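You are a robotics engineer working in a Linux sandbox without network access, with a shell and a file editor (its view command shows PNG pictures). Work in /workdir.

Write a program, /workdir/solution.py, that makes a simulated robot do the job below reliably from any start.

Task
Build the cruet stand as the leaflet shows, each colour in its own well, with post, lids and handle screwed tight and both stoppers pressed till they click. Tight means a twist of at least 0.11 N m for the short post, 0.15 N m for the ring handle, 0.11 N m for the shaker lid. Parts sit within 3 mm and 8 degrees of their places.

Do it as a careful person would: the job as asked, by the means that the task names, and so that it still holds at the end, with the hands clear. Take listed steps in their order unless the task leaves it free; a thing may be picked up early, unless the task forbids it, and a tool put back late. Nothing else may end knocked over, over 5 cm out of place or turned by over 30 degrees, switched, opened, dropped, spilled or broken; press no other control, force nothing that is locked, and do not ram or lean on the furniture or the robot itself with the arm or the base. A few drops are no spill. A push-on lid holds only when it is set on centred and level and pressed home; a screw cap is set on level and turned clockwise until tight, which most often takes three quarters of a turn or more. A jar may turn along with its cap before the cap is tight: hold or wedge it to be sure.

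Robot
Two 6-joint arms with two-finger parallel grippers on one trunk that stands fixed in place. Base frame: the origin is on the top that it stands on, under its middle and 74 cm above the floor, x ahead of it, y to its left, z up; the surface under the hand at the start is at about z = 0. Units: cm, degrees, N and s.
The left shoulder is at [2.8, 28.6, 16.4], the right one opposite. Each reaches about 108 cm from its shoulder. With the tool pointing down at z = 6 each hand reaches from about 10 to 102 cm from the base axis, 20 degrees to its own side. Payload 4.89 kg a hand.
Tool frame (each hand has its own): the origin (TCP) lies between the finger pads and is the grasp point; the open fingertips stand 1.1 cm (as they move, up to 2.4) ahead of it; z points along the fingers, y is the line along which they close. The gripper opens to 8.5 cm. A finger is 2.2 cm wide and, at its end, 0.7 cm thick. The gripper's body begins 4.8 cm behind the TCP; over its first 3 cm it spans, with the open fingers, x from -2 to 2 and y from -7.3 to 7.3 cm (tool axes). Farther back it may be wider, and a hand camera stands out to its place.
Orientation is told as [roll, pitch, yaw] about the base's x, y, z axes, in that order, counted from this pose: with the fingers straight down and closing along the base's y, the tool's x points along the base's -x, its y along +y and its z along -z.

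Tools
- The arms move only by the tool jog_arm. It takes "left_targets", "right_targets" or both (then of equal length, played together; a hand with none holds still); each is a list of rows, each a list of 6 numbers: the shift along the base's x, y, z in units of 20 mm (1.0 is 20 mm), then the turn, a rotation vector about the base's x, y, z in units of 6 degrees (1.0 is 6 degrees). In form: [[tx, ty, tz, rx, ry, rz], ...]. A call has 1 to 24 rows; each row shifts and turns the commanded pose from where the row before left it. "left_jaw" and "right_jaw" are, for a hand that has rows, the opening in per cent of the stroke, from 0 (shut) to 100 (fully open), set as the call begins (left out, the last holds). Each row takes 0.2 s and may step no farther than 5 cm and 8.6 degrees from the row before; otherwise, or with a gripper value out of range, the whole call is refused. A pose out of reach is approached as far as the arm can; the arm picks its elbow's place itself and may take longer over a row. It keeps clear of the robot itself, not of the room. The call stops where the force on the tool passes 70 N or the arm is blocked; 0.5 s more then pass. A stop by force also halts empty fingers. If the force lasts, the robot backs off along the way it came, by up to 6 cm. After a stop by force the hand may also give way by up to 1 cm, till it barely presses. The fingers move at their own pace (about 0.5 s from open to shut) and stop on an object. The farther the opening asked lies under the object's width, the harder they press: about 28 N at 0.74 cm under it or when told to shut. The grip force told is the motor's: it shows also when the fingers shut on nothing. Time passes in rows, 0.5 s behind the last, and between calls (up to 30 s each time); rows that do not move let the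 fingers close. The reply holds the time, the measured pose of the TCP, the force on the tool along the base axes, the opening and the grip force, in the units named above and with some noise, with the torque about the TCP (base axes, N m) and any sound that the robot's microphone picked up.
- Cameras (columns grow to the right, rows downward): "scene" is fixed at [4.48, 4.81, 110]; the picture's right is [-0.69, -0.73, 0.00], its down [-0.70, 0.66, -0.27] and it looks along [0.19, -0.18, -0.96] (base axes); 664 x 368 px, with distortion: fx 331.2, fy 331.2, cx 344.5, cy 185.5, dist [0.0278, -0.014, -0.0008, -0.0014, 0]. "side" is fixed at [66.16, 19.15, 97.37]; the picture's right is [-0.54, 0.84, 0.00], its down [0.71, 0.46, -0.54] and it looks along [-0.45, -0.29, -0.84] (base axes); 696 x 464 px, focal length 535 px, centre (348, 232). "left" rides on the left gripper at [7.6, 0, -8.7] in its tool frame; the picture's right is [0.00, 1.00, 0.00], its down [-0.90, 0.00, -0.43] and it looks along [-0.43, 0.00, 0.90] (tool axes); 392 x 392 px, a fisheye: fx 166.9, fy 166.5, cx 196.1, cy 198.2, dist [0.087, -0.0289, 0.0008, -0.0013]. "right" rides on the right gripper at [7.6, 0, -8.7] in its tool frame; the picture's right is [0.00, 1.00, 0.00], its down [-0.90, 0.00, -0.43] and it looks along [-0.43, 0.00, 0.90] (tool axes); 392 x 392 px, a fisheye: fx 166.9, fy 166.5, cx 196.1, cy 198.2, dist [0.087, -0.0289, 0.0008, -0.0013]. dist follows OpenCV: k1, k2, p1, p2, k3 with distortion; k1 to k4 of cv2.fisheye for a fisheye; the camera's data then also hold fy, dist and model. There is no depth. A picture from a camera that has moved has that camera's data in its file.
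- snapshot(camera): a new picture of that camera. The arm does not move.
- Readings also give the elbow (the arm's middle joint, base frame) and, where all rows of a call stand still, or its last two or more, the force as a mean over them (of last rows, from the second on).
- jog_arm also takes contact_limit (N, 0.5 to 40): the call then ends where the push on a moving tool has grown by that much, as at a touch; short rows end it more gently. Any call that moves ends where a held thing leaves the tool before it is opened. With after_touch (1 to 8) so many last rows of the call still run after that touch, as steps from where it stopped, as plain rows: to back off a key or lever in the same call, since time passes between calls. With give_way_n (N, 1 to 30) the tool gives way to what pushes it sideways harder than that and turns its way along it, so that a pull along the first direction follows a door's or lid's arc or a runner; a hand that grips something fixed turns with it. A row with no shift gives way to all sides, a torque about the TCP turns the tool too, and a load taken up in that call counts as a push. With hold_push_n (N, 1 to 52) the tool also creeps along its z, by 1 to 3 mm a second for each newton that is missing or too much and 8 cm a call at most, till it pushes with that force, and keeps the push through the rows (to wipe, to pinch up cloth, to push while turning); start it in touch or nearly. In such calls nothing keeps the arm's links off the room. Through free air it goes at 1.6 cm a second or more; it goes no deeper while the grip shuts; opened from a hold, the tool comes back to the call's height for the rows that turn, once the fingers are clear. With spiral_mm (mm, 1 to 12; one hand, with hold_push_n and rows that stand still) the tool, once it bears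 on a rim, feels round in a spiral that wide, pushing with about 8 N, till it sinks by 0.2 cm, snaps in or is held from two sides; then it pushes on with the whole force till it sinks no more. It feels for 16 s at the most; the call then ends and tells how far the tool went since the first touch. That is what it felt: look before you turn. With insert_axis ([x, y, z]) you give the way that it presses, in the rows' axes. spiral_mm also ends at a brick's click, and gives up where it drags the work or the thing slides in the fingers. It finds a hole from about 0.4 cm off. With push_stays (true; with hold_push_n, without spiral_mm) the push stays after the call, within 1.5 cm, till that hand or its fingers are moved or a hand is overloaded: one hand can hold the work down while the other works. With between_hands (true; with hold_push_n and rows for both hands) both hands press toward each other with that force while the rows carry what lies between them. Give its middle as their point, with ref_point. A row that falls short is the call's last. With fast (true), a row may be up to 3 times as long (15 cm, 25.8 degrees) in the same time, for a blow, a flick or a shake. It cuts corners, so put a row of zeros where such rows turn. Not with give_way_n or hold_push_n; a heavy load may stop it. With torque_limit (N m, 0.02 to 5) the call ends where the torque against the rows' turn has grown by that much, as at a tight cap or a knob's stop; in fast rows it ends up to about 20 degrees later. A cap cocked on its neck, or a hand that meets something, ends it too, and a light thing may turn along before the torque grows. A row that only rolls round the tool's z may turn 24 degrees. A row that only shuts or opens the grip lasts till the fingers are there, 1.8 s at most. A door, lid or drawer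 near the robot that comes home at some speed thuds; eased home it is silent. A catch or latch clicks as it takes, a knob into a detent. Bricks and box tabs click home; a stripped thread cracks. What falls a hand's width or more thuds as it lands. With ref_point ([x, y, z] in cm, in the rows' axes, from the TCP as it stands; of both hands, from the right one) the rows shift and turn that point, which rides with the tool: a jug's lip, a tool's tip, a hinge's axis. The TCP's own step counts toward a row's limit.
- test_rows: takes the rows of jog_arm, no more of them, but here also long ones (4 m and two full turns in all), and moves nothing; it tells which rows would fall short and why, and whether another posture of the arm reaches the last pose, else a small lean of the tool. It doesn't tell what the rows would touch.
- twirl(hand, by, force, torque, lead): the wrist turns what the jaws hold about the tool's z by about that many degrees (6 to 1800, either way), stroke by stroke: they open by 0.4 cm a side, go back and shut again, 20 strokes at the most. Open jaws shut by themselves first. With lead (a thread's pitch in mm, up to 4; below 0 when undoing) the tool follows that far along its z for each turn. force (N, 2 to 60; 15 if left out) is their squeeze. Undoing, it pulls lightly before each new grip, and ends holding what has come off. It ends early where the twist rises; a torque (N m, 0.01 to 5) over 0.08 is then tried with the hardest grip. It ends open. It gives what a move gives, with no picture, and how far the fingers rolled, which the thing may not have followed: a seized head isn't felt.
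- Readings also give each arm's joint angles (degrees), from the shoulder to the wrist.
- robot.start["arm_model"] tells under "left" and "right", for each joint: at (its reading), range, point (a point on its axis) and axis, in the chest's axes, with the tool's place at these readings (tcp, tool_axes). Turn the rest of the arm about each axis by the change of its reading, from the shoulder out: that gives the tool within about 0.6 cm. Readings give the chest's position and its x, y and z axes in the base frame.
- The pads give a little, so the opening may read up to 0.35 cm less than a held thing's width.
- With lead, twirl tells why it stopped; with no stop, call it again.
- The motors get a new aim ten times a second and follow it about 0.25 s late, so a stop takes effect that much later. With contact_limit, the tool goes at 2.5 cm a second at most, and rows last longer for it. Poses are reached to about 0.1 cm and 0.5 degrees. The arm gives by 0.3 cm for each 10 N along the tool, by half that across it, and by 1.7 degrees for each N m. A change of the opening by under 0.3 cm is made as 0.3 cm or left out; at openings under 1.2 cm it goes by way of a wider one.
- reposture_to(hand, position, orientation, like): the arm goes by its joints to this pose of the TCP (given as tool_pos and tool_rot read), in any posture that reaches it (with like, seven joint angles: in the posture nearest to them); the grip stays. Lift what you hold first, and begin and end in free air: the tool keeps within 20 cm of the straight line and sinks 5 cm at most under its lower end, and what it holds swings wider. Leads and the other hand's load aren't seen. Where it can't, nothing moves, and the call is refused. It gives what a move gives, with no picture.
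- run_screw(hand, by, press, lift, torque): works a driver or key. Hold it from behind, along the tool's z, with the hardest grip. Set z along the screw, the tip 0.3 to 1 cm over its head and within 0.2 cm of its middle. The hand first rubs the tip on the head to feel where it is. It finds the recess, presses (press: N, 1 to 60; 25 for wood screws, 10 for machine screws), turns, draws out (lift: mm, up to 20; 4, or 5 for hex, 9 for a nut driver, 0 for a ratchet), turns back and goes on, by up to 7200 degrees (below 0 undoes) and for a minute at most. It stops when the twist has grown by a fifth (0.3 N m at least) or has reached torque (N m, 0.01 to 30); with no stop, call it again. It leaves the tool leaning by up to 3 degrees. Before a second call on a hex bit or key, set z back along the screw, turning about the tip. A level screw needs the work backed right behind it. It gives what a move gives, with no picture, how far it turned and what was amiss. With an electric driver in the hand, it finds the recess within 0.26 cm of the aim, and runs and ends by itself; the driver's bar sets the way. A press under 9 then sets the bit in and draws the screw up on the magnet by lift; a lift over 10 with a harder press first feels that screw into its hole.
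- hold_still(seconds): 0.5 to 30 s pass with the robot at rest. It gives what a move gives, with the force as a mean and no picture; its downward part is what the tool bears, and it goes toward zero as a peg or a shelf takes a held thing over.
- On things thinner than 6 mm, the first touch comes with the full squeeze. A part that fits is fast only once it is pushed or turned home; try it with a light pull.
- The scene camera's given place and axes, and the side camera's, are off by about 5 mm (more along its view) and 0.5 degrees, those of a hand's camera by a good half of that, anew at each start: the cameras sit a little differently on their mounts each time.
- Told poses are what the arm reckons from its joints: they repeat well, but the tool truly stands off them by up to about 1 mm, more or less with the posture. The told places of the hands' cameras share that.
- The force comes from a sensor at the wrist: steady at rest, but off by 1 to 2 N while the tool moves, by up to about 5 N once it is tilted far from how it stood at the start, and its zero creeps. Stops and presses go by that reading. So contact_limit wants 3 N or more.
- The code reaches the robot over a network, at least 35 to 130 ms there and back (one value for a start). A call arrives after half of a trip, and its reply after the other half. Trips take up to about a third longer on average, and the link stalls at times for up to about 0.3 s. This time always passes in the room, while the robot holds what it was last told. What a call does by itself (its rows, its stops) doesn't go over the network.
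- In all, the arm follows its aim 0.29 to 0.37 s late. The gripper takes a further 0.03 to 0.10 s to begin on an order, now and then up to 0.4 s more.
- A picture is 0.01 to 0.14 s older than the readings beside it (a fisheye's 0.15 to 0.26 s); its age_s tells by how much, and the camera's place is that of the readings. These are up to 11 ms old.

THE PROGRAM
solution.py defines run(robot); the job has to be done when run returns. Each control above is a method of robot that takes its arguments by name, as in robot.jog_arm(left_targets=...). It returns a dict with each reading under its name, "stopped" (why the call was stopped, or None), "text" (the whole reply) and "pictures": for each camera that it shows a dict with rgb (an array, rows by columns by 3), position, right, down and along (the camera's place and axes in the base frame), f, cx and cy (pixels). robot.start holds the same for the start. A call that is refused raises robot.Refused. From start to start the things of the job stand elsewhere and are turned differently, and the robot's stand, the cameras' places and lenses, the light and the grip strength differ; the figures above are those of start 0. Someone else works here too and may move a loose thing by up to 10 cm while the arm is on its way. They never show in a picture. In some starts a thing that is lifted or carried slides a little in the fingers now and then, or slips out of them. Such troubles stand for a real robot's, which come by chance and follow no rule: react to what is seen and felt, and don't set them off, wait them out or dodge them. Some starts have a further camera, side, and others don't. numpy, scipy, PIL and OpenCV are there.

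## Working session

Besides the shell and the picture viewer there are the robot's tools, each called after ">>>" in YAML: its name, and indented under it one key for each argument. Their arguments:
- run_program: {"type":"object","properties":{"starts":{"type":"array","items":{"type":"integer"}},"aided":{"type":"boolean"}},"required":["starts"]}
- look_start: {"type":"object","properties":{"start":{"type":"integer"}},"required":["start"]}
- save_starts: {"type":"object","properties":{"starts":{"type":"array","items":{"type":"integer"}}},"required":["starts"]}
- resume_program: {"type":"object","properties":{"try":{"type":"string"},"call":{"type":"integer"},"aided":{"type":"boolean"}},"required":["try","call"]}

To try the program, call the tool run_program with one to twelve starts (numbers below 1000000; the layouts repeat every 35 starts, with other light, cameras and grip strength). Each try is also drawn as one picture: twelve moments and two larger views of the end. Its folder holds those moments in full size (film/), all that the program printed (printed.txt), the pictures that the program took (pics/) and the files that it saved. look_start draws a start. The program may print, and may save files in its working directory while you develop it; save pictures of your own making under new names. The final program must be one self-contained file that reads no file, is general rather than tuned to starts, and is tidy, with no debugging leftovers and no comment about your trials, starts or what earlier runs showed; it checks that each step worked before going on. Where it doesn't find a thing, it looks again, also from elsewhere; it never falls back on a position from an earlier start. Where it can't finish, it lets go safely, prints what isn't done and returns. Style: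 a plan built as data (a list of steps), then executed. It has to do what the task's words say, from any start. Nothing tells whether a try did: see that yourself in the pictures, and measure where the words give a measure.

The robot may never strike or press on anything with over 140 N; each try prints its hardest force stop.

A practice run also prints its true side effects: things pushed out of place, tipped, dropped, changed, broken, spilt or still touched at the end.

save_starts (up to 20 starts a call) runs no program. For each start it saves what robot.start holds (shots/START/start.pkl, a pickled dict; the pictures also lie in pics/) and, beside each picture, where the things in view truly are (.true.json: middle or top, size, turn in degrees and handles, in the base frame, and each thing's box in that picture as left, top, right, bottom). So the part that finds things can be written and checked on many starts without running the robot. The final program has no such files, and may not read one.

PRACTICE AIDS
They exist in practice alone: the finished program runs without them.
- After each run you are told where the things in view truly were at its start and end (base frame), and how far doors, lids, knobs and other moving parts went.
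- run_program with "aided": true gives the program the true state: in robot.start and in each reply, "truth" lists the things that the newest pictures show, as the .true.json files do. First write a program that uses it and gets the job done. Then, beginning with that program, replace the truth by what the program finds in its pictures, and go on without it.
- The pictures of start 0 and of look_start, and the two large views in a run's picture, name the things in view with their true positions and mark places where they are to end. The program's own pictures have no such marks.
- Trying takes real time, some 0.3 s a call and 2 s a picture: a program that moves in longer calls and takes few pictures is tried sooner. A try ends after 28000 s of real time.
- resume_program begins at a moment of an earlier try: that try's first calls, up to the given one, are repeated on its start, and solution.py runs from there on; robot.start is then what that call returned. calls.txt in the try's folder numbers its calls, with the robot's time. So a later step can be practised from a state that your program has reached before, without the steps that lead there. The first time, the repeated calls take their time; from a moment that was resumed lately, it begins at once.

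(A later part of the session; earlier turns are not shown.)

>>> run_program:
  starts: [20,21,23,24,25,26,27,28]
  aided: true

```text
start 20: the program ran to its end; ended at 1514 s after 951 calls; force stops 0; side effects: none; picture: runs/052_start20/film.png
truly, at the start (base frame, cm): cruet stand foot middle [45.4, -20.6, 1.6], turned 158.0 degrees; guard plate middle [45.9, -45.3, 0.9], turned 50.0 degrees; oil cruet middle [15.9, -55.5, 5.9], turned -17.0 degrees; vinegar cruet middle [59.5, 17.0, 5.9], turned 83.0 degrees; salt shaker middle [21.6, -40.2, 3.5], turned 33.0 degrees; pepper shaker middle [40.6, -0.1, 3.5], turned -37.0 degrees; toothpick cup middle [23.0, -34.4, 3.1], turned 160.0 degrees; short post middle [22.3, -14.5, 0.9], turned 124.0 degrees; ring handle middle [38.4, 22.2, 0.6], turned -161.0 degrees; shaker lid middle [18.7, -22.6, 0.9], turned 162.0 degrees; shaker lid middle [37.5, -6.3, 0.9], turned -46.0 degrees; cruet stopper middle [53.9, -6.2, 1.3], turned 130.0 degrees; cruet stopper middle [46.3, 24.7, 1.3], turned 178.0 degrees; parts block middle [48.0, 13.5, 1.2], turned -90.0 degrees; leaflet middle [69.8, -13.8, 13.3], turned -86.0 degrees
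truly, at the end (base frame, cm): cruet stand foot middle [45.6, -20.6, 1.6], turned 157.0 degrees; guard plate middle [45.6, -20.5, 5.5], turned 158.0 degrees; oil cruet middle [49.8, -24.6, 7.1], turned 21.0 degrees; vinegar cruet middle [39.9, -20.5, 7.1], turned 60.0 degrees; salt shaker middle [50.0, -18.4, 4.7], turned 19.0 degrees; pepper shaker middle [44.1, -15.9, 4.7], turned -175.0 degrees; toothpick cup middle [44.1, -24.3, 4.3], turned -133.0 degrees; ring handle middle [45.6, -20.6, 13.7], turned 17.0 degrees; shaker lid middle [44.1, -15.9, 8.1], turned -81.0 degrees; shaker lid middle [50.0, -18.4, 8.1], turned 62.0 degrees; cruet stopper middle [39.9, -20.5, 13.4], turned -152.0 degrees; cruet stopper middle [49.8, -24.6, 13.4], turned -10.0 degrees
press a stopper into the oil cruet: no room round the stopper 2
The cruet stand is built.
calls 0:0 1:100 2:126 3:250 4:301 5:338 6:369 7:441 8:550 9:628 10:663 11:696 12:779 13:854 14:947 end 951 robot 1514 s real 1260 s

start 21: the program ran to its end; ended at 1025 s after 645 calls; force stops 0; side effects: none; picture: runs/052_start21/film.png
truly, at the start (base frame, cm): cruet stand foot middle [19.9, 5.6, 1.6], turned -79.0 degrees; guard plate middle [41.3, -24.2, 0.9], turned -103.0 degrees; oil cruet middle [44.0, -40.6, 5.9], turned 170.0 degrees; vinegar cruet middle [24.8, 39.0, 5.9], turned -86.0 degrees; salt shaker middle [15.6, -25.0, 3.5], turned 83.0 degrees; pepper shaker middle [32.6, 12.3, 3.5], turned 87.0 degrees; toothpick cup middle [29.2, -30.2, 3.1], turned -128.0 degrees; short post middle [48.2, -6.2, 0.9], turned 66.0 degrees; ring handle middle [39.2, 2.7, 0.6], turned -96.0 degrees; shaker lid middle [24.6, -9.1, 0.9], turned -1.0 degrees; shaker lid middle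 [16.0, 23.3, 0.9], turned -141.0 degrees; cruet stopper middle [43.2, 36.3, 1.3], turned 142.0 degrees; cruet stopper middle [35.2, 17.2, 1.3], turned -149.0 degrees; leaflet middle [63.6, -1.5, 13.3], turned -96.0 degrees; parts block middle [43.0, 23.5, 1.2], turned -90.0 degrees
truly, at the end (base frame, cm): cruet stand foot middle [19.8, 5.7, 1.6], turned -80.0 degrees; guard plate middle [19.8, 5.7, 5.5], turned -79.0 degrees; oil cruet middle [44.0, -40.6, 5.9], turned 170.0 degrees; vinegar cruet middle [29.9, 26.0, 5.9], turned -122.0 degrees; salt shaker middle [15.7, 8.2, 4.7], turned 151.0 degrees; pepper shaker middle [16.8, 1.8, 4.7], turned 131.0 degrees; toothpick cup middle [23.9, 6.4, 4.3], turned -112.0 degrees; short post middle [19.8, 5.7, 4.7], turned 68.0 degrees; ring handle middle [39.2, 2.7, 0.6], turned -96.0 degrees; shaker lid middle [17.2, 5.6, 6.5], turned -19.0 degrees; shaker lid middle [16.0, 23.3, 0.9], turned -141.0 degrees; cruet stopper middle [43.2, 36.3, 1.3], turned 142.0 degrees; cruet stopper middle [35.2, 17.2, 1.3], turned -149.0 degrees
    slid 365 pepper 0.13
screw a lid onto the pepper shaker: no longer in its place: lid 1
screw a lid onto the pepper shaker: there is no room for the hand
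screw a lid onto the pepper shaker: there is no room for the hand
screw a lid onto the pepper shaker: there is no room for the hand
screw a lid onto the pepper shaker: there is no room for the hand
screw a lid onto the pepper shaker: there is no room for the hand
screw a lid onto the pepper shaker: there is no room for the hand
screw a lid onto the pepper shaker: there is no room for the hand
Not done: screw a lid onto the pepper shaker; screw a lid onto the salt shaker; stand the vinegar cruet in its well; stand the oil cruet in its well; press a stopper into the vinegar cruet; press a stopper into the oil cruet; screw the ring handle onto the post; take the hands away
calls 0:0 1:100 2:128 3:259 4:304 5:343 6:378 7:414 end 645 robot 1024 s real 766 s

start 23: the program ran to its end; ended at 1545 s after 1005 calls; force stops 0; side effects: none; picture: runs/052_start23/film.png
truly, at the start (base frame, cm): cruet stand foot middle [46.7, -6.3, 1.6], turned 174.0 degrees; guard plate middle [45.3, -27.0, 0.9], turned 170.0 degrees; oil cruet middle [28.9, -10.3, 5.9], turned -130.0 degrees; vinegar cruet middle [19.9, 34.4, 5.9], turned -99.0 degrees; salt shaker middle [36.6, -45.5, 3.5], turned 151.0 degrees; pepper shaker middle [25.4, 4.4, 3.5], turned -10.0 degrees; toothpick cup middle [22.9, -30.2, 3.1], turned -71.0 degrees; short post middle [38.7, 8.8, 0.9], turned -59.0 degrees; ring handle middle [45.6, 9.2, 0.6], turned 60.0 degrees; shaker lid middle [19.8, -13.0, 0.9], turned -6.0 degrees; shaker lid middle [37.3, 34.7, 0.9], turned -113.0 degrees; cruet stopper middle [28.4, 21.8, 1.3], turned 156.0 degrees; cruet stopper middle [55.0, 6.7, 1.3], turned 172.0 degrees; parts block middle [48.0, 23.5, 1.2], turned -90.0 degrees; leaflet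 middle [69.4, -7.1, 13.3], turned -92.0 degrees
truly, at the end (base frame, cm): cruet stand foot middle [46.9, -6.1, 1.6], turned 173.0 degrees; guard plate middle [47.0, -6.1, 5.5], turned 174.0 degrees; oil cruet middle [52.0, -8.8, 7.1], turned -151.0 degrees; vinegar cruet middle [41.5, -7.8, 7.1], turned -63.0 degrees; salt shaker middle [50.5, -2.8, 4.7], turned 65.0 degrees; pepper shaker middle [44.1, -2.1, 4.7], turned -143.0 degrees; toothpick cup middle [46.5, -10.2, 4.3], turned 25.0 degrees; short post middle [46.9, -6.1, 4.7], turned -128.0 degrees; ring handle middle [46.9, -6.1, 13.7], turned 89.0 degrees; shaker lid middle [44.1, -2.1, 8.1], turned 103.0 degrees; shaker lid middle [50.5, -2.8, 8.1], turned -46.0 degrees; cruet stopper middle [52.0, -8.8, 13.4], turned -168.0 degrees; cruet stopper middle [41.5, -7.8, 13.4], turned -128.0 degrees
screw the post onto the foot: no longer in its place: post
The cruet stand is built.
calls 0:0 1:100 2:100 3:285 4:366 5:399 6:430 7:462 8:548 9:630 10:712 11:759 12:841 13:903 14:1001 end 1005 robot 1545 s real 1287 s

start 24: the program ran to its end; ended at 621 s after 399 calls; force stops 0; side effects: none; picture: runs/052_start24/film.png
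truly, at the start (base frame, cm): cruet stand foot middle [40.0, 14.7, 1.6], turned 5.0 degrees; guard plate middle [42.1, -28.5, 0.9], turned 104.0 degrees; oil cruet middle [33.6, -13.9, 5.9], turned 17.0 degrees; vinegar cruet middle [36.0, 34.8, 5.9], turned -152.0 degrees; salt shaker middle [18.6, 1.5, 3.5], turned 142.0 degrees; pepper shaker middle [18.6, 15.8, 3.5], turned 139.0 degrees; toothpick cup middle [29.0, -27.7, 3.1], turned 30.0 degrees; short post middle [39.1, 1.9, 0.9], turned -157.0 degrees; ring handle middle [37.3, 48.0, 0.6], turned -118.0 degrees; shaker lid middle [40.0, -6.9, 0.9], turned -140.0 degrees; shaker lid middle [22.4, 22.1, 0.9], turned 158.0 degrees; cruet stopper middle [54.4, 25.2, 1.3], turned -141.0 degrees; cruet stopper middle [22.4, 33.5, 1.3], turned -134.0 degrees; leaflet middle [69.6, 10.4, 13.3], turned -85.0 degrees; parts block middle [50.9, 32.7, 1.2], turned -98.0 degrees
truly, at the end (base frame, cm): cruet stand foot middle [30.8, -2.5, 4.5], turned -61.0 degrees; guard plate middle [42.1, -28.5, 0.9], turned 104.0 degrees; oil cruet middle [33.6, -13.9, 5.9], turned 17.0 degrees; vinegar cruet middle [36.0, 34.8, 5.9], turned -152.0 degrees; salt shaker middle [18.6, 1.5, 3.5], turned 142.0 degrees; pepper shaker middle [18.6, 15.8, 3.5], turned 139.0 degrees; toothpick cup middle [29.0, -27.7, 3.1], turned 30.0 degrees; short post middle [28.9, -3.6, 2.1], turned 113.0 degrees; ring handle middle [37.3, 48.0, 0.6], turned -118.0 degrees; shaker lid middle [42.2, -6.9, 0.9], turned -130.0 degrees; shaker lid middle [22.4, 22.1, 0.9], turned 158.0 degrees; cruet stopper middle [54.4, 25.2, 1.3], turned -141.0 degrees; cruet stopper middle [22.4, 33.5, 1.3], turned -134.0 degrees
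    slid 148 post 1.47
screw the post onto the foot: no longer in its place: post
screw the post onto the foot: no longer in its place: lid 2
screw the post onto the foot: the stand is not in sight
screw the post onto the foot: the left hand met something on its way
screw the post onto the foot: no longer in its place: salt
screw the post onto the foot: the stand is not in sight
screw the post onto the foot: no longer in its place: oil
screw the post onto the foot: no longer in its place: oil
Not done: screw the post onto the foot; lay the guard plate on the post; stand the cup in its well; stand the pepper shaker in its well; stand the salt shaker in its well; screw a lid onto the pepper shaker; screw a lid onto the salt shaker; stand the vinegar cruet in its well; stand the oil cruet in its well; press a stopper into the vinegar cruet; press a stopper into the oil cruet; screw the ring handle onto the post; take the hands away
calls 0:0 1:100 2:100 end 399 robot 620 s real 499 s

start 25: the program ran to its end; ended at 1943 s after 1156 calls; force stops 0; side effects: none; picture: runs/052_start25/film.png
truly, at the start (base frame, cm): cruet stand foot middle [23.7, 15.0, 1.6], turned 4.0 degrees; guard plate middle [48.3, -16.8, 0.9], turned -179.0 degrees; oil cruet middle [32.4, -25.6, 5.9], turned -82.0 degrees; vinegar cruet middle [38.6, 27.9, 5.9], turned -105.0 degrees; salt shaker middle [39.7, 1.7, 3.5], turned -171.0 degrees; pepper shaker middle [23.7, -0.7, 3.5], turned -8.0 degrees; toothpick cup middle [14.8, -1.5, 3.1], turned -148.0 degrees; short post middle [23.3, 36.7, 0.9], turned -5.0 degrees; ring handle middle [51.8, 51.0, 0.6], turned -126.0 degrees; shaker lid middle [55.3, -28.7, 0.9], turned 157.0 degrees; shaker lid middle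 [20.2, 31.1, 0.9], turned -58.0 degrees; cruet stopper middle [50.4, 23.5, 1.3], turned 21.0 degrees; cruet stopper middle [48.9, -2.0, 1.3], turned -10.0 degrees; parts block middle [50.3, 33.6, 1.2], turned -91.0 degrees; leaflet middle [67.6, 13.4, 13.3], turned -97.0 degrees
truly, at the end (base frame, cm): cruet stand foot middle [23.7, 15.2, 1.6], turned 4.0 degrees; guard plate middle [23.7, 15.2, 5.5], turned 4.0 degrees; oil cruet middle [18.3, 17.0, 7.1], turned 10.0 degrees; vinegar cruet middle [28.9, 17.6, 7.1], turned -114.0 degrees; salt shaker middle [20.7, 11.4, 4.7], turned 156.0 degrees; pepper shaker middle [27.1, 11.8, 4.7], turned -31.0 degrees; toothpick cup middle [23.5, 19.3, 4.3], turned 156.0 degrees; short post middle [23.7, 15.2, 4.7], turned -89.0 degrees; ring handle middle [23.7, 15.2, 13.7], turned 145.0 degrees; shaker lid middle [20.7, 11.4, 8.1], turned -19.0 degrees; shaker lid middle [27.1, 11.8, 8.1], turned 115.0 degrees; cruet stopper middle [18.3, 17.0, 13.4], turned 83.0 degrees; cruet stopper middle [28.9, 17.6, 13.4], turned 65.0 degrees
screw the post onto the foot: no longer in its place: post
    slid 188 post 0.17
lay the guard plate on the post: the left arm finds no way out
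lay the guard plate on the post: the left arm finds no way out
lay the guard plate on the post: the left arm finds no way out
lay the guard plate on the post: the left arm finds no way out
    slid 807 vinegar 0.53
   LEFT 1010 go rise hand_over [[52.94, 50.29, 15.1]]
    1010 heard: thud
screw the ring handle onto the post: the handle has slipped out of the fingers
    slid 1057 handle 0.27
The cruet stand is built.
calls 0:0 1:100 2:100 3:261 4:504 5:535 6:565 7:598 8:692 9:783 10:815 11:852 12:913 13:997 14:1151 end 1156 robot 1943 s real 1470 s

start 26: the program ran to its end; ended at 2316 s after 1516 calls; force stops 0; side effects: none; picture: runs/052_start26/film.png
truly, at the start (base frame, cm): cruet stand foot middle [43.3, 7.4, 1.6], turned -16.0 degrees; guard plate middle [45.8, -19.6, 0.9], turned 31.0 degrees; oil cruet middle [20.6, 15.2, 5.9], turned 113.0 degrees; vinegar cruet middle [33.2, 34.1, 5.9], turned 69.0 degrees; salt shaker middle [28.4, -3.0, 3.5], turned 3.0 degrees; pepper shaker middle [40.3, 36.9, 3.5], turned 77.0 degrees; toothpick cup middle [29.5, -30.6, 3.1], turned 63.0 degrees; short post middle [19.5, 23.5, 0.9], turned 4.0 degrees; ring handle middle [26.3, 44.7, 0.6], turned 60.0 degrees; shaker lid middle [22.2, -13.1, 0.9], turned -134.0 degrees; shaker lid middle [44.6, 49.1, 0.9], turned 24.0 degrees; cruet stopper middle [16.2, 30.9, 1.3], turned -77.0 degrees; cruet stopper middle [23.0, 38.0, 1.3], turned 132.0 degrees; parts block middle [48.0, 33.5, 1.2], turned -90.0 degrees; leaflet middle [69.4, 14.2, 13.3], turned -90.0 degrees
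truly, at the end (base frame, cm): cruet stand foot middle [43.3, 7.5, 1.6], turned -18.0 degrees; guard plate middle [43.3, 7.5, 5.5], turned -18.0 degrees; oil cruet middle [38.9, 11.3, 7.1], turned 141.0 degrees; vinegar cruet middle [49.0, 8.0, 7.1], turned 8.0 degrees; salt shaker middle [39.1, 5.1, 4.7], turned -26.0 degrees; pepper shaker middle [45.2, 3.1, 4.7], turned -129.0 degrees; toothpick cup middle [44.5, 11.4, 4.3], turned 58.0 degrees; short post middle [43.3, 7.5, 4.7], turned 147.0 degrees; ring handle middle [43.3, 7.5, 13.7], turned 34.0 degrees; shaker lid middle [39.1, 5.1, 8.1], turned -172.0 degrees; shaker lid middle [45.2, 3.1, 8.1], turned 17.0 degrees; cruet stopper middle [38.9, 11.3, 13.4], turned 0.0 degrees; cruet stopper middle [49.0, 8.0, 13.4], turned 173.0 degrees
    slid 153 post 0.50
screw a lid onto the pepper shaker: no longer in its place: lid 1
   LEFT 498 go approach descend [[30.01, -5.95, 11.66]]
    498 heard: thud
screw a lid onto the pepper shaker: the lid 1 has slipped out of the fingers
    slid 1166 handle 0.13
screw the ring handle onto the post: the handle does not go in
   LEFT 1315 follow follow travel [[25.88, -7.47, 23.79]]
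    1315 heard: thud
screw the ring handle onto the post: the handle has slipped out of the fingers
    slid 1431 handle 0.18
The cruet stand is built.
calls 0:0 1:100 2:100 3:233 4:270 5:318 6:350 7:380 8:668 9:887 10:943 11:980 12:1042 13:1127 14:1512 end 1516 robot 2315 s real 1712 s

start 27: the program ran to its end; ended at 1459 s after 940 calls; force stops 0; side effects: none; picture: runs/052_start27/film.png
truly, at the start (base frame, cm): cruet stand foot middle [34.6, -3.4, 1.6], turned -93.0 degrees; guard plate middle [39.4, -26.0, 0.9], turned 165.0 degrees; oil cruet middle [28.8, 14.7, 5.9], turned -83.0 degrees; vinegar cruet middle [21.6, 13.6, 5.9], turned 86.0 degrees; salt shaker middle [18.0, -40.7, 3.5], turned -77.0 degrees; pepper shaker middle [45.4, -10.8, 3.5], turned 11.0 degrees; toothpick cup middle [47.8, -43.5, 3.1], turned 110.0 degrees; short post middle [20.3, -9.3, 0.9], turned -41.0 degrees; ring handle middle [52.5, 6.2, 0.6], turned -13.0 degrees; shaker lid middle [20.5, -30.0, 0.9], turned 175.0 degrees; shaker lid middle [39.9, 28.9, 0.9], turned -127.0 degrees; cruet stopper middle [33.4, 21.5, 1.3], turned 66.0 degrees; cruet stopper middle [51.2, 37.9, 1.3], turned 99.0 degrees; leaflet middle [71.8, 5.4, 13.3], turned -90.0 degrees; parts block middle [48.0, 23.5, 1.2], turned -90.0 degrees
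truly, at the end (base frame, cm): cruet stand foot middle [34.8, -3.5, 1.6], turned -93.0 degrees; guard plate middle [34.9, -3.5, 5.5], turned -93.0 degrees; oil cruet middle [37.2, 1.7, 7.1], turned -133.0 degrees; vinegar cruet middle [36.8, -8.8, 7.1], turned -6.0 degrees; salt shaker middle [31.5, 0.0, 4.7], turned 123.0 degrees; pepper shaker middle [31.1, -6.4, 4.7], turned -115.0 degrees; toothpick cup middle [38.9, -3.7, 4.3], turned 105.0 degrees; short post middle [34.8, -3.5, 4.7], turned 97.0 degrees; ring handle middle [34.8, -3.5, 13.7], turned 17.0 degrees; shaker lid middle [31.1, -6.4, 8.1], turned -29.0 degrees; shaker lid middle [31.5, 0.0, 8.1], turned -69.0 degrees; cruet stopper middle [37.2, 1.7, 13.4], turned 10.0 degrees; cruet stopper middle [36.8, -8.8, 13.4], turned -20.0 degrees
screw the post onto the foot: no longer in its place: post
The cruet stand is built.
calls 0:0 1:100 2:100 3:254 4:290 5:320 6:351 7:408 8:500 9:615 10:648 11:693 12:754 13:818 14:936 end 940 robot 1458 s real 1204 s

start 28: the program ran to its end; ended at 1591 s after 974 calls; force stops 0; side effects: none; picture: runs/052_start28/film.png
truly, at the start (base frame, cm): cruet stand foot middle [34.9, 6.1, 1.6], turned -83.0 degrees; guard plate middle [48.2, -22.8, 0.9], turned -169.0 degrees; oil cruet middle [40.1, -8.3, 5.9], turned 67.0 degrees; vinegar cruet middle [44.8, 38.9, 5.9], turned -151.0 degrees; salt shaker middle [50.0, -43.9, 3.5], turned 151.0 degrees; pepper shaker middle [53.8, 4.1, 3.5], turned 39.0 degrees; toothpick cup middle [29.7, -16.4, 3.1], turned 104.0 degrees; short post middle [22.8, -5.7, 0.9], turned 112.0 degrees; ring handle middle [20.7, 24.4, 0.6], turned 117.0 degrees; shaker lid middle [22.1, -41.0, 0.9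], turned 0.0 degrees; shaker lid middle [12.3, 10.0, 0.9], turned -141.0 degrees; cruet stopper middle [46.5, 0.2, 1.3], turned 35.0 degrees; cruet stopper middle [43.8, 30.8, 1.3], turned 141.0 degrees; leaflet middle [70.1, -2.6, 13.3], turned -89.0 degrees; parts block middle [49.6, 22.0, 1.2], turned -80.0 degrees
truly, at the end (base frame, cm): cruet stand foot middle [34.9, 6.4, 1.6], turned -86.0 degrees; guard plate middle [34.9, 6.4, 5.5], turned -86.0 degrees; oil cruet middle [36.8, 11.8, 7.1], turned 40.0 degrees; vinegar cruet middle [37.6, 1.2, 7.1], turned 92.0 degrees; salt shaker middle [31.0, 9.4, 4.7], turned 36.0 degrees; pepper shaker middle [31.5, 3.0, 4.7], turned -22.0 degrees; toothpick cup middle [39.0, 6.7, 4.3], turned 63.0 degrees; short post middle [34.9, 6.4, 4.7], turned -40.0 degrees; ring handle middle [34.9, 6.4, 13.7], turned 102.0 degrees; shaker lid middle [31.5, 3.0, 8.1], turned 84.0 degrees; shaker lid middle [31.0, 9.4, 8.1], turned -24.0 degrees; cruet stopper middle [37.6, 1.2, 13.4], turned -7.0 degrees; cruet stopper middle [36.8, 11.8, 13.4], turned -150.0 degrees
    slid 259 plate 0.47
    slid 358 salt 0.21
The cruet stand is built.
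calls 0:0 1:100 2:100 3:226 4:273 5:305 6:336 7:366 8:506 9:631 10:666 11:701 12:792 13:876 14:970 end 974 robot 1590 s real 1352 s
```

```bash
cd /workdir; cat > dev/tr.sh <<'P'
#!/bin/bash
# tr.sh run first last [width]: compact trace
awk -v a=$2 -v b=$3 '{ if ($1+0>0) n=$1+0; if (n>=a && n<=b) print }' /workdir/runs/$1/trace.txt | grep -v 'look_from\|snap\|AIMOFF\|  match\|rest<shoot' | sed 's/approach<descend<come_down/down/; s/follow<follow<travel/travel/; s/, /,/g' | cut -c1-${4:-150}
P
chmod +x dev/tr.sh; dev/tr.sh 052_start21 414 470; echo; dev/tr.sh 052_start24 128 165
```

```text
414 692 rise<stand_in_well l [15.66,8.1,15.7] [-0.1,0.2,-50.9] w4.37 F[-0.2,-1.3,-0.9] T[0.22,-0.04,-0.02] 
# STEP 7 screw a lid onto the pepper shaker
416 696 travel l [24.57,-9.06,15.63] [-0.1,0.4,-29.9] w4.68 F[-0.2,-0.4,-0.6] T[0.08,-0.03,-0.02] 
# check True lid 1 err[ 0.05 -0.05 -0.05] tilt0 dyaw1
419 702 down l [24.69,-9.14,5.02] [-0.1,0.4,-29.9] w4.68 F[0.2,-0.9,0.3] T[0.14,0.01,0.01] 
# check True lid 1 err[ 0.12  0.18 -0.05] tilt0 dyaw1
422 705 down l [24.71,-8.9,4.84] [-0.1,-0.3,-29.9] w4.68 F[0.4,-1.1,0.0] T[0.18,0.05,-0.01] 
423 707 down l [24.71,-8.93,2.59] [0.3,0.1,-29.9] w4.68 F[-0.4,-1.0,0.7] T[0.17,-0.08,0.0] 
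424 708 grip<take_from_above<fetch l [24.71,-8.92,2.58] [0.3,0.1,-29.9] w3.29 F[-0.4,-0.9,0.6] T[0.16,-0.09,0.0] 
425 710 grip<take_from_above<fetch l [24.71,-8.92,2.57] [0.3,0.1,-29.9] w4.27 F[-0.4,-0.7,0.3] T[0.12,-0.08,0.01] 
426 712 roll<take_from_above<fetch l [24.71,-8.92,2.56] [-0.2,0.2,-120.1] w4.27 F[-0.1,-0.7,-0.5] T[0.12,-0.02,-0.02] 
427 713 grip<close_on<take_from_above l [24.71,-8.92,2.56] [-0.2,0.2,-120.0] w3.29 F[-0.4,-0.7,-0.5] T[0.12,-0.05,-0.02] 
428 715 rise<carry<bring l [24.7,-8.95,17.04] [-0.2,0.2,-120.0] w3.29 F[-0.5,-1.1,-1.0] T[0.18,-0.09,-0.06] 
430 721 travel l [16.84,1.82,17.0] [-0.1,0.2,9.5] w3.24 F[-1.0,-1.6,-0.5] T[0.25,-0.16,-0.03] 
# inhand lid 1 err[ 0.03  0.02 -0.31] tilt0 dyaw-3
# rim 1 [ 0.07 -0.05  0.  ] dyaw 0.5 close 61/65 play 0.03
# stand foot err[ 0.03 -0.1   0.  ] tilt0 dyaw-1 plate err[ 0.03 -0.   -0.  ] tilt0 dyaw0
433 723 descend<gauge<feel_in l [16.78,2.35,16.99] [-0.1,0.2,9.5] w3.24 F[-0.5,-1.7,-0.2] T[0.26,-0.12,-0.03] 
434 726 approach<descend<gauge l [16.79,2.33,12.28] [-0.1,0.2,9.5] w3.24 F[-0.6,-0.9,0.1] T[0.16,-0.11,0.0] 
435 728 settle<probe<gauge l [16.8,2.34,11.84] [-0.1,0.2,10.0] w3.24 F[-0.2,-1.2,0.5] T[0.18,-0.05,-0.02] 
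436 730 touch<probe<gauge l [16.78,2.28,10.43] [-0.2,0.2,10.0] w3.24 F[0.4,-0.8,0.9] T[0.14,0.01,-0.01] ['TOUCH']
437 731 screw<screw_lid l [16.79,2.27,10.43] [-0.3,0.3,10.0] w3.24 F[-0.2,-1.0,3.1] T[0.16,-0.01,-0.02] 
438 735 roll<screw_lid l [16.92,2.29,10.47] [0.2,-0.3,-109.8] w3.24 F[1.8,-0.5,7.2] T[0.11,-0.23,0.01] 
439 736 screw<screw_lid l [16.84,2.31,10.47] [0.0,-0.2,-109.8] w3.24 F[0.6,-1.3,3.1] T[0.18,-0.17,-0.01] 
440 737 grip<screw<screw_lid l [16.82,2.3,10.32] [-0.3,0.1,-109.8] w4.25 F[-0.4,-0.9,0.0] T[0.15,-0.07,-0.02] 
441 739 roll<screw<screw_lid l [16.83,2.33,10.31] [-0.4,0.3,10.1] w4.25 F[-0.1,-1.4,-0.5] T[0.22,-0.02,-0.04] 
442 740 screw<screw_lid l [16.83,2.33,10.31] [-0.4,0.3,10.0] w4.25 F[-0.2,-1.4,-0.3] T[0.22,-0.04,-0.03] 
443 742 grip<shut_on<screw l [16.87,2.11,10.86] [-0.9,0.3,10.0] w0.0 F[-1.7,-6.2,12.6] T[0.06,-0.06,-0.03] 
444 744 grip<shut_on<screw l [16.88,2.13,10.86] [-0.9,0.3,10.0] w4.27 F[-1.2,-0.8,-0.7] T[0.15,-0.19,-0.03] 
# PRINT screw a lid onto the pepper shaker: no longer in its place: lid 1
445 745 grip<recover l [16.88,2.13,10.85] [-0.9,0.3,10.0] w5.09 F[-1.2,-0.7,-0.7] T[0.14,-0.19,-0.04] 
446 747 rise<recover l [16.81,2.33,18.6] [-0.5,0.4,10.0] w5.09 F[-0.8,-1.2,-0.7] T[0.21,-0.14,-0.02] 
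447 748 rise<recover r [2.32,-12.96,50.34] [0.2,0.2,69.9] w4.44 F[0.4,-0.6,-1.2] T[0.07,0.06,-0.02] 
449 750 travel l [23.62,12.28,25.93] [-0.2,25.2,44.9] w5.09 F[-0.1,-2.3,-1.6] T[0.25,0.04,-0.12] 
453 754 travel l [10.9,3.1,25.9] [-0.1,25.1,15.3] w5.09 F[0.4,-1.6,-1.1] T[0.23,0.1,-0.11] 
457 758 travel l [24.11,-3.89,25.91] [0.0,25.3,30.4] w5.09 F[-0.1,-1.0,-0.6] T[0.13,0.01,-0.08] 
461 765 travel l [27.65,54.74,29.93] [-0.2,25.2,60.1] w5.09 F[0.4,-2.2,-1.1] T[0.25,0.09,-0.11] 
465 770 travel l [53.13,38.8,29.95] [-0.3,25.1,15.2] w5.09 F[-0.2,-1.2,-0.1] T[0.17,-0.04,-0.11] 
469 774 travel l [47.16,9.12,29.94] [0.1,25.0,-14.8] w5.09 F[0.4,-1.2,0.1] T[0.17,0.03,-0.09] 

128 226 travel r [48.27,0.04,15.93] [0.0,0.2,75.0] w3.0 F[0.3,-0.8,-0.4] T[0.1,0.06,-0.01] 
# check True post err[0.12 0.15 0.  ] tilt0 dyaw-88
131 231 down r [48.28,0.23,9.06] [0.0,0.2,75.0] w3.0 F[0.2,-1.0,0.6] T[0.14,0.05,0.02] 
# check True post err[0.12 0.22 0.  ] tilt0 dyaw-88
134 234 down r [48.27,0.13,8.66] [0.0,0.2,75.0] w3.0 F[-0.2,-0.5,0.7] T[0.07,-0.01,0.01] 
135 237 down r [48.15,0.2,3.03] [0.0,-0.3,75.0] w3.0 F[-0.1,-0.7,0.2] T[0.09,-0.01,0.03] 
136 238 grip<take_from_above<fetch r [48.15,0.2,3.03] [0.0,-0.3,75.0] w1.76 F[-0.2,-0.9,0.5] T[0.11,0.0,0.02] 
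137 240 grip<take_from_above<fetch r [48.15,0.2,3.02] [0.0,-0.3,75.0] w2.75 F[-0.1,-1.0,0.3] T[0.13,0.0,0.02] 
138 241 roll<take_from_above<fetch r [48.14,0.31,3.01] [0.1,0.0,-15.1] w2.75 F[0.2,-0.9,-0.1] T[0.12,0.04,0.02] 
139 243 grip<close_on<take_from_above r [48.14,0.28,3.0] [0.1,0.0,-15.0] w1.76 F[0.3,-1.1,0.1] T[0.11,0.04,0.02] 
140 245 rise<carry<bring r [48.12,0.27,17.02] [0.1,0.1,-15.1] w1.81 F[0.5,-0.4,-1.1] T[0.04,0.06,-0.01] 
142 250 travel r [40.06,14.75,17.02] [-0.1,-0.2,110.1] w1.81 F[0.1,-1.0,-0.9] T[0.16,0.02,0.02] 
# inhand post err[-0.07 -0.02  1.52] tilt2 dyaw-87
# rim 1 [0.04 0.08 0.  ] dyaw -0.0 close 81/81 play 0.02
# stand foot err[ 0.08  0.07 -0.  ] tilt0 dyaw0 plate err[0.06 0.   0.  ] tilt0 dyaw-1
145 253 descend<gauge<feel_in r [40.62,15.01,16.99] [-0.1,-0.2,110.1] w1.81 F[-0.2,-0.8,-0.7] T[0.09,-0.02,0.0] 
146 257 approach<descend<gauge r [40.62,15.05,7.67] [0.0,-0.2,110.1] w1.81 F[0.0,-0.8,0.0] T[0.08,0.04,0.01] 
147 258 settle<probe<gauge r [40.68,15.06,7.67] [0.3,0.0,110.6] w1.81 F[-2.0,0.4,5.9] T[0.14,0.18,0.0] 
148 260 touch<probe<gauge r [40.67,15.01,7.68] [0.2,0.2,110.6] w1.81 F[0.0,-0.1,0.5] T[0.11,0.03,0.0] ['TOUCH']
# PRINT     slid 148 post 1.47
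149 261 feel_in<set_on<screw_post r [40.68,14.97,7.97] [0.2,0.2,110.6] w1.81 F[-0.1,-0.5,-1.1] T[0.07,0.02,-0.02] 
150 262 settle<probe<feel_in r [40.11,14.69,8.43] [0.2,0.2,110.6] w1.81 F[0.1,-0.3,-0.9] T[0.05,0.03,0.04] 
151 265 touch<probe<feel_in r [40.11,14.73,6.88] [0.2,0.2,110.6] w1.81 F[0.2,-1.0,-0.2] T[0.14,0.04,0.03] 
152 266 screw<screw_tight<screw_post r [40.08,14.73,6.81] [0.1,0.2,110.6] w1.81 F[-1.7,-1.2,0.5] T[0.18,-0.05,0.02] 
153 270 roll<screw_tight<screw_post r [40.1,14.72,6.77] [0.1,0.1,-9.4] w1.81 F[-0.8,-0.7,-0.2] T[0.1,-0.03,0.02] 
154 271 screw<screw_tight<screw_post r [40.1,14.72,6.77] [0.1,0.1,-9.4] w1.81 F[0.1,-0.5,-2.7] T[0.11,-0.02,0.01] 
155 272 grip<screw<screw_tight r [40.18,14.72,6.87] [0.1,0.1,-9.4] w2.83 F[-0.2,-0.7,-0.2] T[0.09,-0.02,-0.01] 
156 275 roll<screw<screw_tight r [40.18,14.73,6.86] [0.3,0.0,110.5] w2.83 F[-0.2,-1.0,-0.2] T[0.14,-0.01,0.01] 
157 276 screw<screw_tight<screw_post r [40.18,14.73,6.86] [0.3,0.0,110.5] w2.83 F[-0.2,-1.0,-0.1] T[0.12,0.0,0.01] 
158 277 grip<shut_on<screw r [40.16,14.72,6.86] [0.4,0.0,110.5] w1.76 F[-1.8,-2.0,-0.2] T[0.13,0.04,0.02] 
159 278 screw<screw_tight<screw_post r [40.16,14.72,6.86] [0.4,0.0,110.5] w1.76 F[-1.0,-1.7,2.4] T[0.12,0.06,0.02] 
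160 282 roll<screw_tight<screw_post r [40.14,14.72,6.83] [0.1,0.1,-9.7] w1.76 F[-0.6,-1.2,2.8] T[0.08,0.04,0.02] 
161 284 screw<screw_tight<screw_post r [40.13,14.71,6.88] [0.0,0.1,-9.5] w1.76 F[0.1,-0.3,0.1] T[0.02,0.04,0.0] 
162 286 grip<screw<screw_tight r [40.13,14.72,6.89] [0.0,0.1,-9.5] w2.75 F[-0.3,-0.7,-0.3] T[0.08,-0.04,0.0] 
163 288 roll<screw<screw_tight r [40.14,14.73,6.88] [0.2,0.1,110.6] w2.75 F[-0.2,-0.9,0.0] T[0.13,-0.02,-0.01] 
164 290 screw<screw_tight<screw_post r [40.14,14.73,6.88] [0.2,0.1,110.5] w2.75 F[-0.3,-0.8,0.0] T[0.12,-0.04,-0.01] 
165 291 grip<shut_on<screw r [40.14,14.73,6.89] [0.2,0.0,110.5] w1.81 F[-0.2,-0.7,0.4] T[0.12,-0.03,-0.01] 
```

```bash
cd /workdir; dev/tr.sh 052_start24 166 215 130| head -48; python3 - <<'P'
import glob,re
n=d=0
for f in glob.glob('/workdir/runs/0[45]*/trace.txt'):
    L=[l for l in open(f) if l[0]!='#']
    for a,b in zip(L,L[1:]):
        if 'touch<probe<gauge' in a:
            n+=1
            if 'feel_in' not in b: d+=1; print(f.split('/')[-2],a[:75],'|',b[:50])
print(n,d)
P
```

```text
166 292 screw<screw_tight<screw_post r [40.14,14.73,6.89] [0.2,0.1,110.5] w1.81 F[-0.4,-1.2,2.7] T[0.1,0.01,-0.01] 
167 297 roll<screw_tight<screw_post r [40.15,14.72,6.86] [0.0,0.1,-9.7] w1.81 F[-0.5,-1.2,2.7] T[0.04,0.03,0.01] 
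168 298 screw<screw_tight<screw_post r [40.15,14.72,6.86] [0.0,0.1,-9.7] w1.81 F[0.1,-0.6,0.1] T[0.05,0.02,-0.03] 
169 300 grip<screw<screw_tight r [40.15,14.72,6.86] [0.0,0.1,-9.7] w2.83 F[0.1,-0.6,-0.2] T[0.06,0.04,-0.01] 
170 302 roll<screw<screw_tight r [40.15,14.73,6.86] [0.2,0.0,110.3] w2.83 F[-0.2,-0.7,-0.2] T[0.07,-0.04,0.0] 
171 303 screw<screw_tight<screw_post r [40.15,14.73,6.86] [0.2,0.0,110.2] w2.83 F[0.1,-0.7,-0.1] T[0.07,0.01,0.0] 
172 304 grip<shut_on<screw r [40.14,14.72,6.87] [0.2,0.1,110.2] w1.81 F[-1.1,-1.6,0.4] T[0.09,-0.03,0.0] 
173 305 screw<screw_tight<screw_post r [40.14,14.72,6.87] [0.2,0.1,110.2] w1.81 F[-0.8,-1.3,2.6] T[0.05,-0.02,0.0] 
174 309 roll<screw_tight<screw_post r [40.14,14.72,6.84] [-0.1,0.2,-9.5] w1.81 F[-0.5,-2.0,2.5] T[0.15,0.0,0.03] 
175 311 screw<screw_tight<screw_post r [40.13,14.71,6.87] [-0.1,0.2,-9.3] w1.81 F[-0.1,-1.0,-0.3] T[0.11,0.0,0.01] 
176 313 grip<screw<screw_tight r [40.14,14.72,6.9] [-0.1,0.2,-9.8] w2.83 F[-0.2,-1.0,-0.6] T[0.11,-0.02,-0.01] 
177 315 roll<screw<screw_tight r [40.14,14.72,6.88] [0.1,0.2,110.5] w2.83 F[-0.3,-1.3,0.0] T[0.16,-0.02,0.0] 
178 316 screw<screw_tight<screw_post r [40.15,14.72,6.88] [0.1,0.2,110.4] w2.83 F[-0.5,-1.3,0.0] T[0.17,-0.05,0.0] 
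179 318 grip<shut_on<screw r [40.12,14.7,6.87] [0.1,0.2,110.4] w1.76 F[-1.5,-1.7,0.1] T[0.11,0.02,0.01] 
180 319 screw<screw_tight<screw_post r [40.12,14.7,6.87] [0.1,0.2,110.4] w1.76 F[-1.0,-1.6,2.5] T[0.1,0.02,0.01] 
181 323 roll<screw_tight<screw_post r [40.11,14.71,6.83] [-0.1,0.1,-9.6] w1.76 F[-0.9,-1.7,2.6] T[0.14,-0.02,0.01] 
182 324 screw<screw_tight<screw_post r [40.11,14.71,6.83] [-0.1,0.1,-9.6] w1.76 F[-0.3,-1.2,0.2] T[0.16,-0.02,-0.03] 
183 325 grip<screw<screw_tight r [40.11,14.71,6.88] [-0.4,0.1,-9.6] w2.75 F[-0.2,-1.1,-0.3] T[0.14,0.02,-0.01] 
184 327 roll<screw<screw_tight r [40.13,14.72,6.88] [0.1,0.2,110.2] w2.75 F[-0.5,-1.0,-0.4] T[0.12,-0.06,0.0] 
185 328 screw<screw_tight<screw_post r [40.12,14.72,6.88] [0.1,0.3,110.2] w2.75 F[-0.8,-1.2,-0.5] T[0.15,-0.09,0.0] 
186 330 grip<shut_on<screw r [40.12,14.72,7.21] [0.1,0.2,110.6] w0.57 F[-2.0,-2.7,7.0] T[0.1,-0.01,-0.01] 
187 332 grip<shut_on<screw r [40.11,14.72,7.2] [0.1,0.2,110.5] w2.69 F[-0.4,-1.1,-0.4] T[0.14,-0.04,-0.03] 
# PRINT screw the post onto the foot: no longer in its place: post
188 333 rise<recover l [34.9,45.94,50.34] [0.0,0.3,35.1] w8.53 F[0.6,0.4,-0.4] T[-0.07,0.08,0.0] 
189 334 grip<recover r [40.11,14.72,7.21] [0.1,0.2,110.5] w3.49 F[-0.2,-1.0,-0.3] T[0.12,-0.01,-0.02] 
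190 336 rise<recover r [40.15,14.72,19.11] [0.0,0.2,110.5] w3.49 F[-0.4,-1.2,-0.9] T[0.16,-0.04,-0.02] 
192 342 travel r [35.06,-45.88,50.47] [0.0,0.0,-35.1] w3.49 F[0.0,-0.7,-0.5] T[0.1,0.02,0.01] 
194 346 travel l [47.68,22.59,25.95] [0.0,25.3,0.0] w8.53 F[0.3,0.7,0.6] T[-0.12,0.02,0.02] 
198 349 travel l [34.11,13.9,25.94] [0.0,25.2,-14.9] w8.53 F[0.3,0.5,0.4] T[-0.07,0.02,0.0] 
202 353 travel l [47.66,6.1,25.93] [0.0,25.2,-14.9] w8.53 F[-0.2,0.2,0.1] T[-0.05,-0.03,-0.03] 
206 359 travel l [27.51,54.77,29.94] [0.1,25.2,59.8] w8.53 F[0.6,0.3,0.4] T[-0.03,0.08,-0.02] 
210 364 travel l [53.0,38.82,29.99] [0.1,25.6,14.8] w8.53 F[0.9,0.8,0.4] T[-0.11,0.1,0.01] 
214 369 travel l [47.05,9.2,29.95] [0.0,25.4,-14.7] w8.53 F[0.2,0.2,0.9] T[-0.05,-0.04,0.01] 
052_start26 403 637 touch<probe<gauge l [44.87, 3.78, 10.48] [-0.1, 0.2, 44.5] w3.25 F[ | 404 638 screw<screw_lid l [44.88, 3.77, 10.47] [-0
052_start21 436 730 touch<probe<gauge l [16.78, 2.28, 10.43] [-0.2, 0.2, 10.0] w3.24 F[ | 437 731 screw<screw_lid l [16.79, 2.27, 10.43] [-0
046_start8 670 979 touch<probe<gauge r [33.73, 2.38, 10.25] [-0.2, -0.4, 110.1] w3.04  | 671 980 screw<screw_lid r [33.73, 2.38, 10.24] [-0
337 3
```

```bash
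cd /workdir; dev/tr.sh 052_start25 259 300 200| head -30;  grep TEST runs/052_start25/trace.txt | cut -c1-330 | head -5; dev/tr.sh 052_start26 1150 1185 130| head -44
```

```text
259 439 roll<screw_tight<screw_post r [23.63,15.03,5.22] [0.4,-0.1,134.8] w1.76 F[0.2,-1.1,5.4] T[-0.06,0.04,0.2] 
260 440 grip<screw_tight<screw_post r [23.62,15.03,5.21] [0.3,-0.1,134.8] w3.07 F[0.4,0.8,0.7] T[-0.11,0.11,-0.02] 
# twist 0.19224725687413863
261 442 rise<screw_post r [23.65,15.02,15.97] [0.3,-0.2,134.8] w3.07 F[-0.4,0.1,0.1] T[-0.02,-0.04,-0.04] 
# STEP 3 lay the guard plate on the post
263 446 travel r [20.6,14.16,15.48] [0.5,24.9,-164.4] w3.07 F[0.5,-1.2,-0.3] T[0.14,0.08,0.1] 
# rim 1 [-0.09  0.02  0.  ] dyaw -0.2 close 68/68 play 0.03
267 454 travel r [48.31,-16.87,15.88] [0.1,-0.2,61.8] w3.36 F[-0.8,0.5,0.4] T[-0.07,-0.07,-0.03] 
# check True plate err[ 0.04 -0.04  0.  ] tilt0 dyaw0
270 460 down r [48.31,-16.86,5.42] [0.1,-0.2,61.9] w3.36 F[-0.3,0.0,0.3] T[-0.01,-0.01,0.01] 
# check True plate err[-0.13  0.13  0.  ] tilt0 dyaw0
273 463 descend<come_down<reach r [48.19,-16.67,5.41] [0.0,0.5,61.4] w3.36 F[0.3,0.1,0.3] T[-0.01,0.07,-0.02] 
274 464 down r [48.23,-16.65,5.08] [0.0,0.5,61.4] w3.36 F[-0.5,0.0,0.9] T[-0.01,-0.03,-0.02] 
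275 466 down r [48.12,-16.71,2.97] [0.2,-0.1,61.4] w3.36 F[-0.5,0.5,0.8] T[-0.07,-0.04,-0.01] 
276 467 grip<take_from_above<fetch r [48.12,-16.71,2.99] [0.1,-0.2,61.3] w2.0 F[-0.7,0.1,2.7] T[-0.02,0.16,0.04] 
277 468 grip<take_from_above<fetch r [48.12,-16.71,2.98] [0.1,-0.2,61.3] w3.04 F[-0.5,0.4,0.6] T[-0.05,-0.03,-0.01] 
278 470 roll<take_from_above<fetch r [48.15,-16.71,2.98] [-0.1,0.1,-28.7] w3.04 F[-0.5,-0.2,0.5] T[0.03,-0.02,-0.01] 
279 471 grip<close_on<take_from_above r [48.15,-16.71,2.98] [0.0,0.1,-28.6] w2.0 F[-1.1,-0.2,0.9] T[0.11,-0.04,0.0] 
280 473 rise<look_past_plate<bring r [48.09,-16.73,17.37] [-0.1,0.2,-28.6] w2.0 F[-0.5,-0.1,-1.3] T[0.01,-0.03,-0.04] 
282 478 travel r [32.06,32.03,20.31] [0.0,0.1,63.2] w2.0 F[-0.4,-0.4,-1.3] T[0.06,-0.03,-0.03] 
# inhand plate err[-0.05 -0.01  0.33] tilt1 dyaw1
# rim 1 [ 0.   -0.05  0.  ] dyaw 0.5 close 63/64 play 0.03
# stand foot err[-0.02  0.04 -0.  ] tilt0 dyaw-1 None
285 480 rise<carry<bring r [32.07,32.02,20.31] [0.0,0.1,63.2] w2.0 F[-0.7,-0.4,-1.4] T[0.06,-0.09,-0.04] 
# PRINT lay the guard plate on the post: the left arm finds no way out
286 489 rise<recover l [35.01,45.94,50.35] [0.1,0.1,35.2] w3.28 F[-0.1,-0.7,-0.1] T[0.09,-0.03,-0.03] 
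287 490 rise<recover r [32.07,32.02,20.31] [0.0,0.1,63.2] w2.0 F[-0.5,-0.2,-1.6] T[0.03,-0.06,-0.04] 
288 492 rise<carry<put_down r [32.07,32.02,20.31] [0.0,0.1,63.2] w2.0 F[-0.6,-0.3,-1.3] T[0.04,-0.07,-0.03] 
290 496 travel r [16.06,-18.03,17.25] [-0.1,0.1,30.3] w2.0 F[0.2,0.1,-1.0] T[-0.04,0.08,-0.03] 
# inhand plate err[ 0.04 -0.04  0.48] tilt1 dyaw5
1150 1755 grip<hand_over<take_handle r [23.83,-8.0,30.95] [-1.0,0.1,-75.1] w0.68 F[-6.1,0.1,2.6] T[-0.17,0.28,-0.02] 
1151 1758 grip<hand_over<take_handle l [26.7,-7.29,25.15] [-0.6,-70.2,-164.4] w2.6 F[1.2,2.1,2.0] T[-0.03,-0.18,0.18] 
1152 1759 hand_over<take_handle<fetch l [32.72,-5.6,27.58] [-0.6,-70.1,-164.4] w2.6 F[0.8,1.4,1.7] T[-0.02,-0.15,0.09] 
1153 1760 rise<carry<bring r [24.01,-7.99,30.93] [-0.3,0.1,-75.1] w0.68 F[-1.1,0.5,1.8] T[-0.09,-0.18,-0.03] 
1155 1766 travel l [38.35,41.97,47.99] [-6.2,5.2,10.5] w2.6 F[0.7,0.0,0.3] T[0.04,0.11,-0.01] 
1156 1767 travel l [35.01,45.93,50.25] [-0.1,-0.1,35.2] w2.6 F[0.6,0.6,1.1] T[-0.06,0.11,0.0] 
1158 1773 travel r [40.66,5.57,29.63] [-0.5,-0.3,100.3] w0.68 F[-0.8,0.7,1.3] T[-0.12,-0.12,-0.03] 
1159 1775 travel r [43.77,8.12,29.48] [-1.0,-0.2,133.3] w0.68 F[-1.0,0.2,1.4] T[-0.04,-0.17,-0.05] 
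# inhand handle err[-0.32 -0.45  0.  ] tilt2 dyaw1
# rim 1 [ 0.14 -0.02  0.  ] dyaw 0.1 close 52/52 play 0.04
# stand foot err[-0.04  0.14  0.  ] tilt0 dyaw-0 plate err[ 0.06  0.04 -0.  ] tilt0 dyaw-0
1162 1778 descend<gauge<feel_in r [43.42,7.6,29.44] [-1.0,-0.2,133.2] w0.68 F[-0.5,1.2,1.3] T[-0.18,-0.07,-0.02] 
1163 1782 approach<descend<gauge r [43.47,7.62,21.43] [-1.0,-0.2,133.2] w0.68 F[-0.3,0.6,1.3] T[-0.11,-0.04,-0.01] 
1164 1783 settle<probe<gauge r [43.39,7.64,21.0] [-0.9,0.3,133.7] w0.68 F[-0.3,0.6,1.5] T[-0.1,-0.02,0.0] 
1165 1784 settle<probe<gauge r [43.33,7.75,21.01] [-0.9,0.3,133.8] w0.68 F[-0.4,0.2,1.3] T[-0.03,-0.06,0.0] 
1166 1787 touch<probe<gauge r [43.33,7.74,20.02] [-0.9,0.3,133.7] w0.68 F[-0.1,0.5,1.8] T[-0.04,-0.04,-0.03] ['TOUCH']
# PRINT     slid 1166 handle 0.13
1167 1788 feel_in<set_on<screw_handle r [43.35,7.75,20.31] [-0.9,0.3,133.7] w0.68 F[-0.1,1.1,1.3] T[-0.18,-0.03,-0.01] 
1168 1789 settle<probe<feel_in r [43.81,8.04,20.33] [-0.9,0.3,133.7] w0.68 F[-0.8,0.2,1.6] T[-0.03,-0.12,-0.04] 
1169 1790 settle<probe<feel_in r [43.75,8.16,20.38] [-0.9,0.3,133.8] w0.68 F[-0.8,0.0,1.2] T[0.0,-0.12,-0.03] 
1170 1792 touch<probe<feel_in r [43.75,8.14,20.04] [-0.9,0.3,133.7] w0.68 F[-0.3,0.6,1.8] T[-0.12,-0.02,-0.02] ['TOUCH']
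1171 1792 feel_in<set_on<screw_handle r [43.75,8.11,20.29] [-0.9,0.3,133.7] w0.68 F[-0.2,0.2,0.8] T[-0.04,-0.04,-0.04] 
1172 1794 settle<probe<feel_in r [43.91,8.04,20.35] [-0.9,0.3,133.7] w0.68 F[-0.7,0.3,1.1] T[-0.06,-0.08,-0.02] 
1173 1795 settle<probe<feel_in r [43.88,8.12,20.34] [-0.9,0.3,133.8] w0.68 F[-0.7,0.3,1.3] T[-0.08,-0.1,-0.03] 
1174 1796 touch<probe<feel_in r [43.87,8.11,20.03] [-0.9,0.3,133.7] w0.68 F[-1.0,0.4,2.1] T[-0.07,-0.16,-0.04] ['TOUCH']
1175 1797 feel_in<set_on<screw_handle r [43.86,8.1,20.3] [-0.9,0.3,133.7] w0.68 F[-0.8,0.1,1.1] T[-0.01,-0.11,-0.02] 
1176 1798 settle<probe<feel_in r [43.86,8.1,20.3] [-0.9,0.3,133.7] w0.68 F[-1.0,-0.1,0.9] T[0.02,-0.14,-0.03] 
1177 1800 settle<probe<feel_in r [43.79,8.19,20.38] [-0.9,0.3,133.7] w0.68 F[-0.5,0.1,0.7] T[0.0,-0.07,-0.03] 
1178 1801 touch<probe<feel_in r [43.81,8.16,20.03] [-0.9,0.3,133.7] w0.68 F[-0.6,0.3,1.8] T[-0.05,-0.07,-0.03] ['TOUCH']
1179 1802 feel_in<set_on<screw_handle r [43.82,8.18,20.3] [-0.9,0.3,133.7] w0.68 F[-0.2,0.8,1.5] T[-0.12,-0.04,-0.03] 
1180 1803 settle<probe<feel_in r [43.71,8.12,20.38] [-0.9,0.3,133.7] w0.68 F[-0.3,0.5,1.4] T[-0.09,-0.04,-0.03] 
1181 1804 settle<probe<feel_in r [43.67,8.2,20.33] [-0.9,0.3,133.8] w0.68 F[-0.3,0.2,1.4] T[-0.05,-0.06,-0.04] 
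1182 1806 touch<probe<feel_in r [43.67,8.19,20.04] [-0.9,0.3,133.7] w0.68 F[-0.3,0.6,1.8] T[-0.13,-0.02,-0.03] ['TOUCH']
1183 1807 feel_in<set_on<screw_handle r [43.69,8.2,20.31] [-0.9,0.3,133.7] w0.68 F[-0.7,1.1,1.3] T[-0.17,-0.11,-0.04] 
1184 1808 settle<probe<feel_in r [43.66,8.04,20.35] [-0.9,0.3,133.7] w0.68 F[-0.4,0.7,1.2] T[-0.13,-0.04,-0.05] 
1185 1809 settle<probe<feel_in r [43.59,8.16,20.32] [-0.9,0.3,133.8] w0.68 F[0.2,0.2,1.6] T[-0.04,0.03,-0.05] 
```

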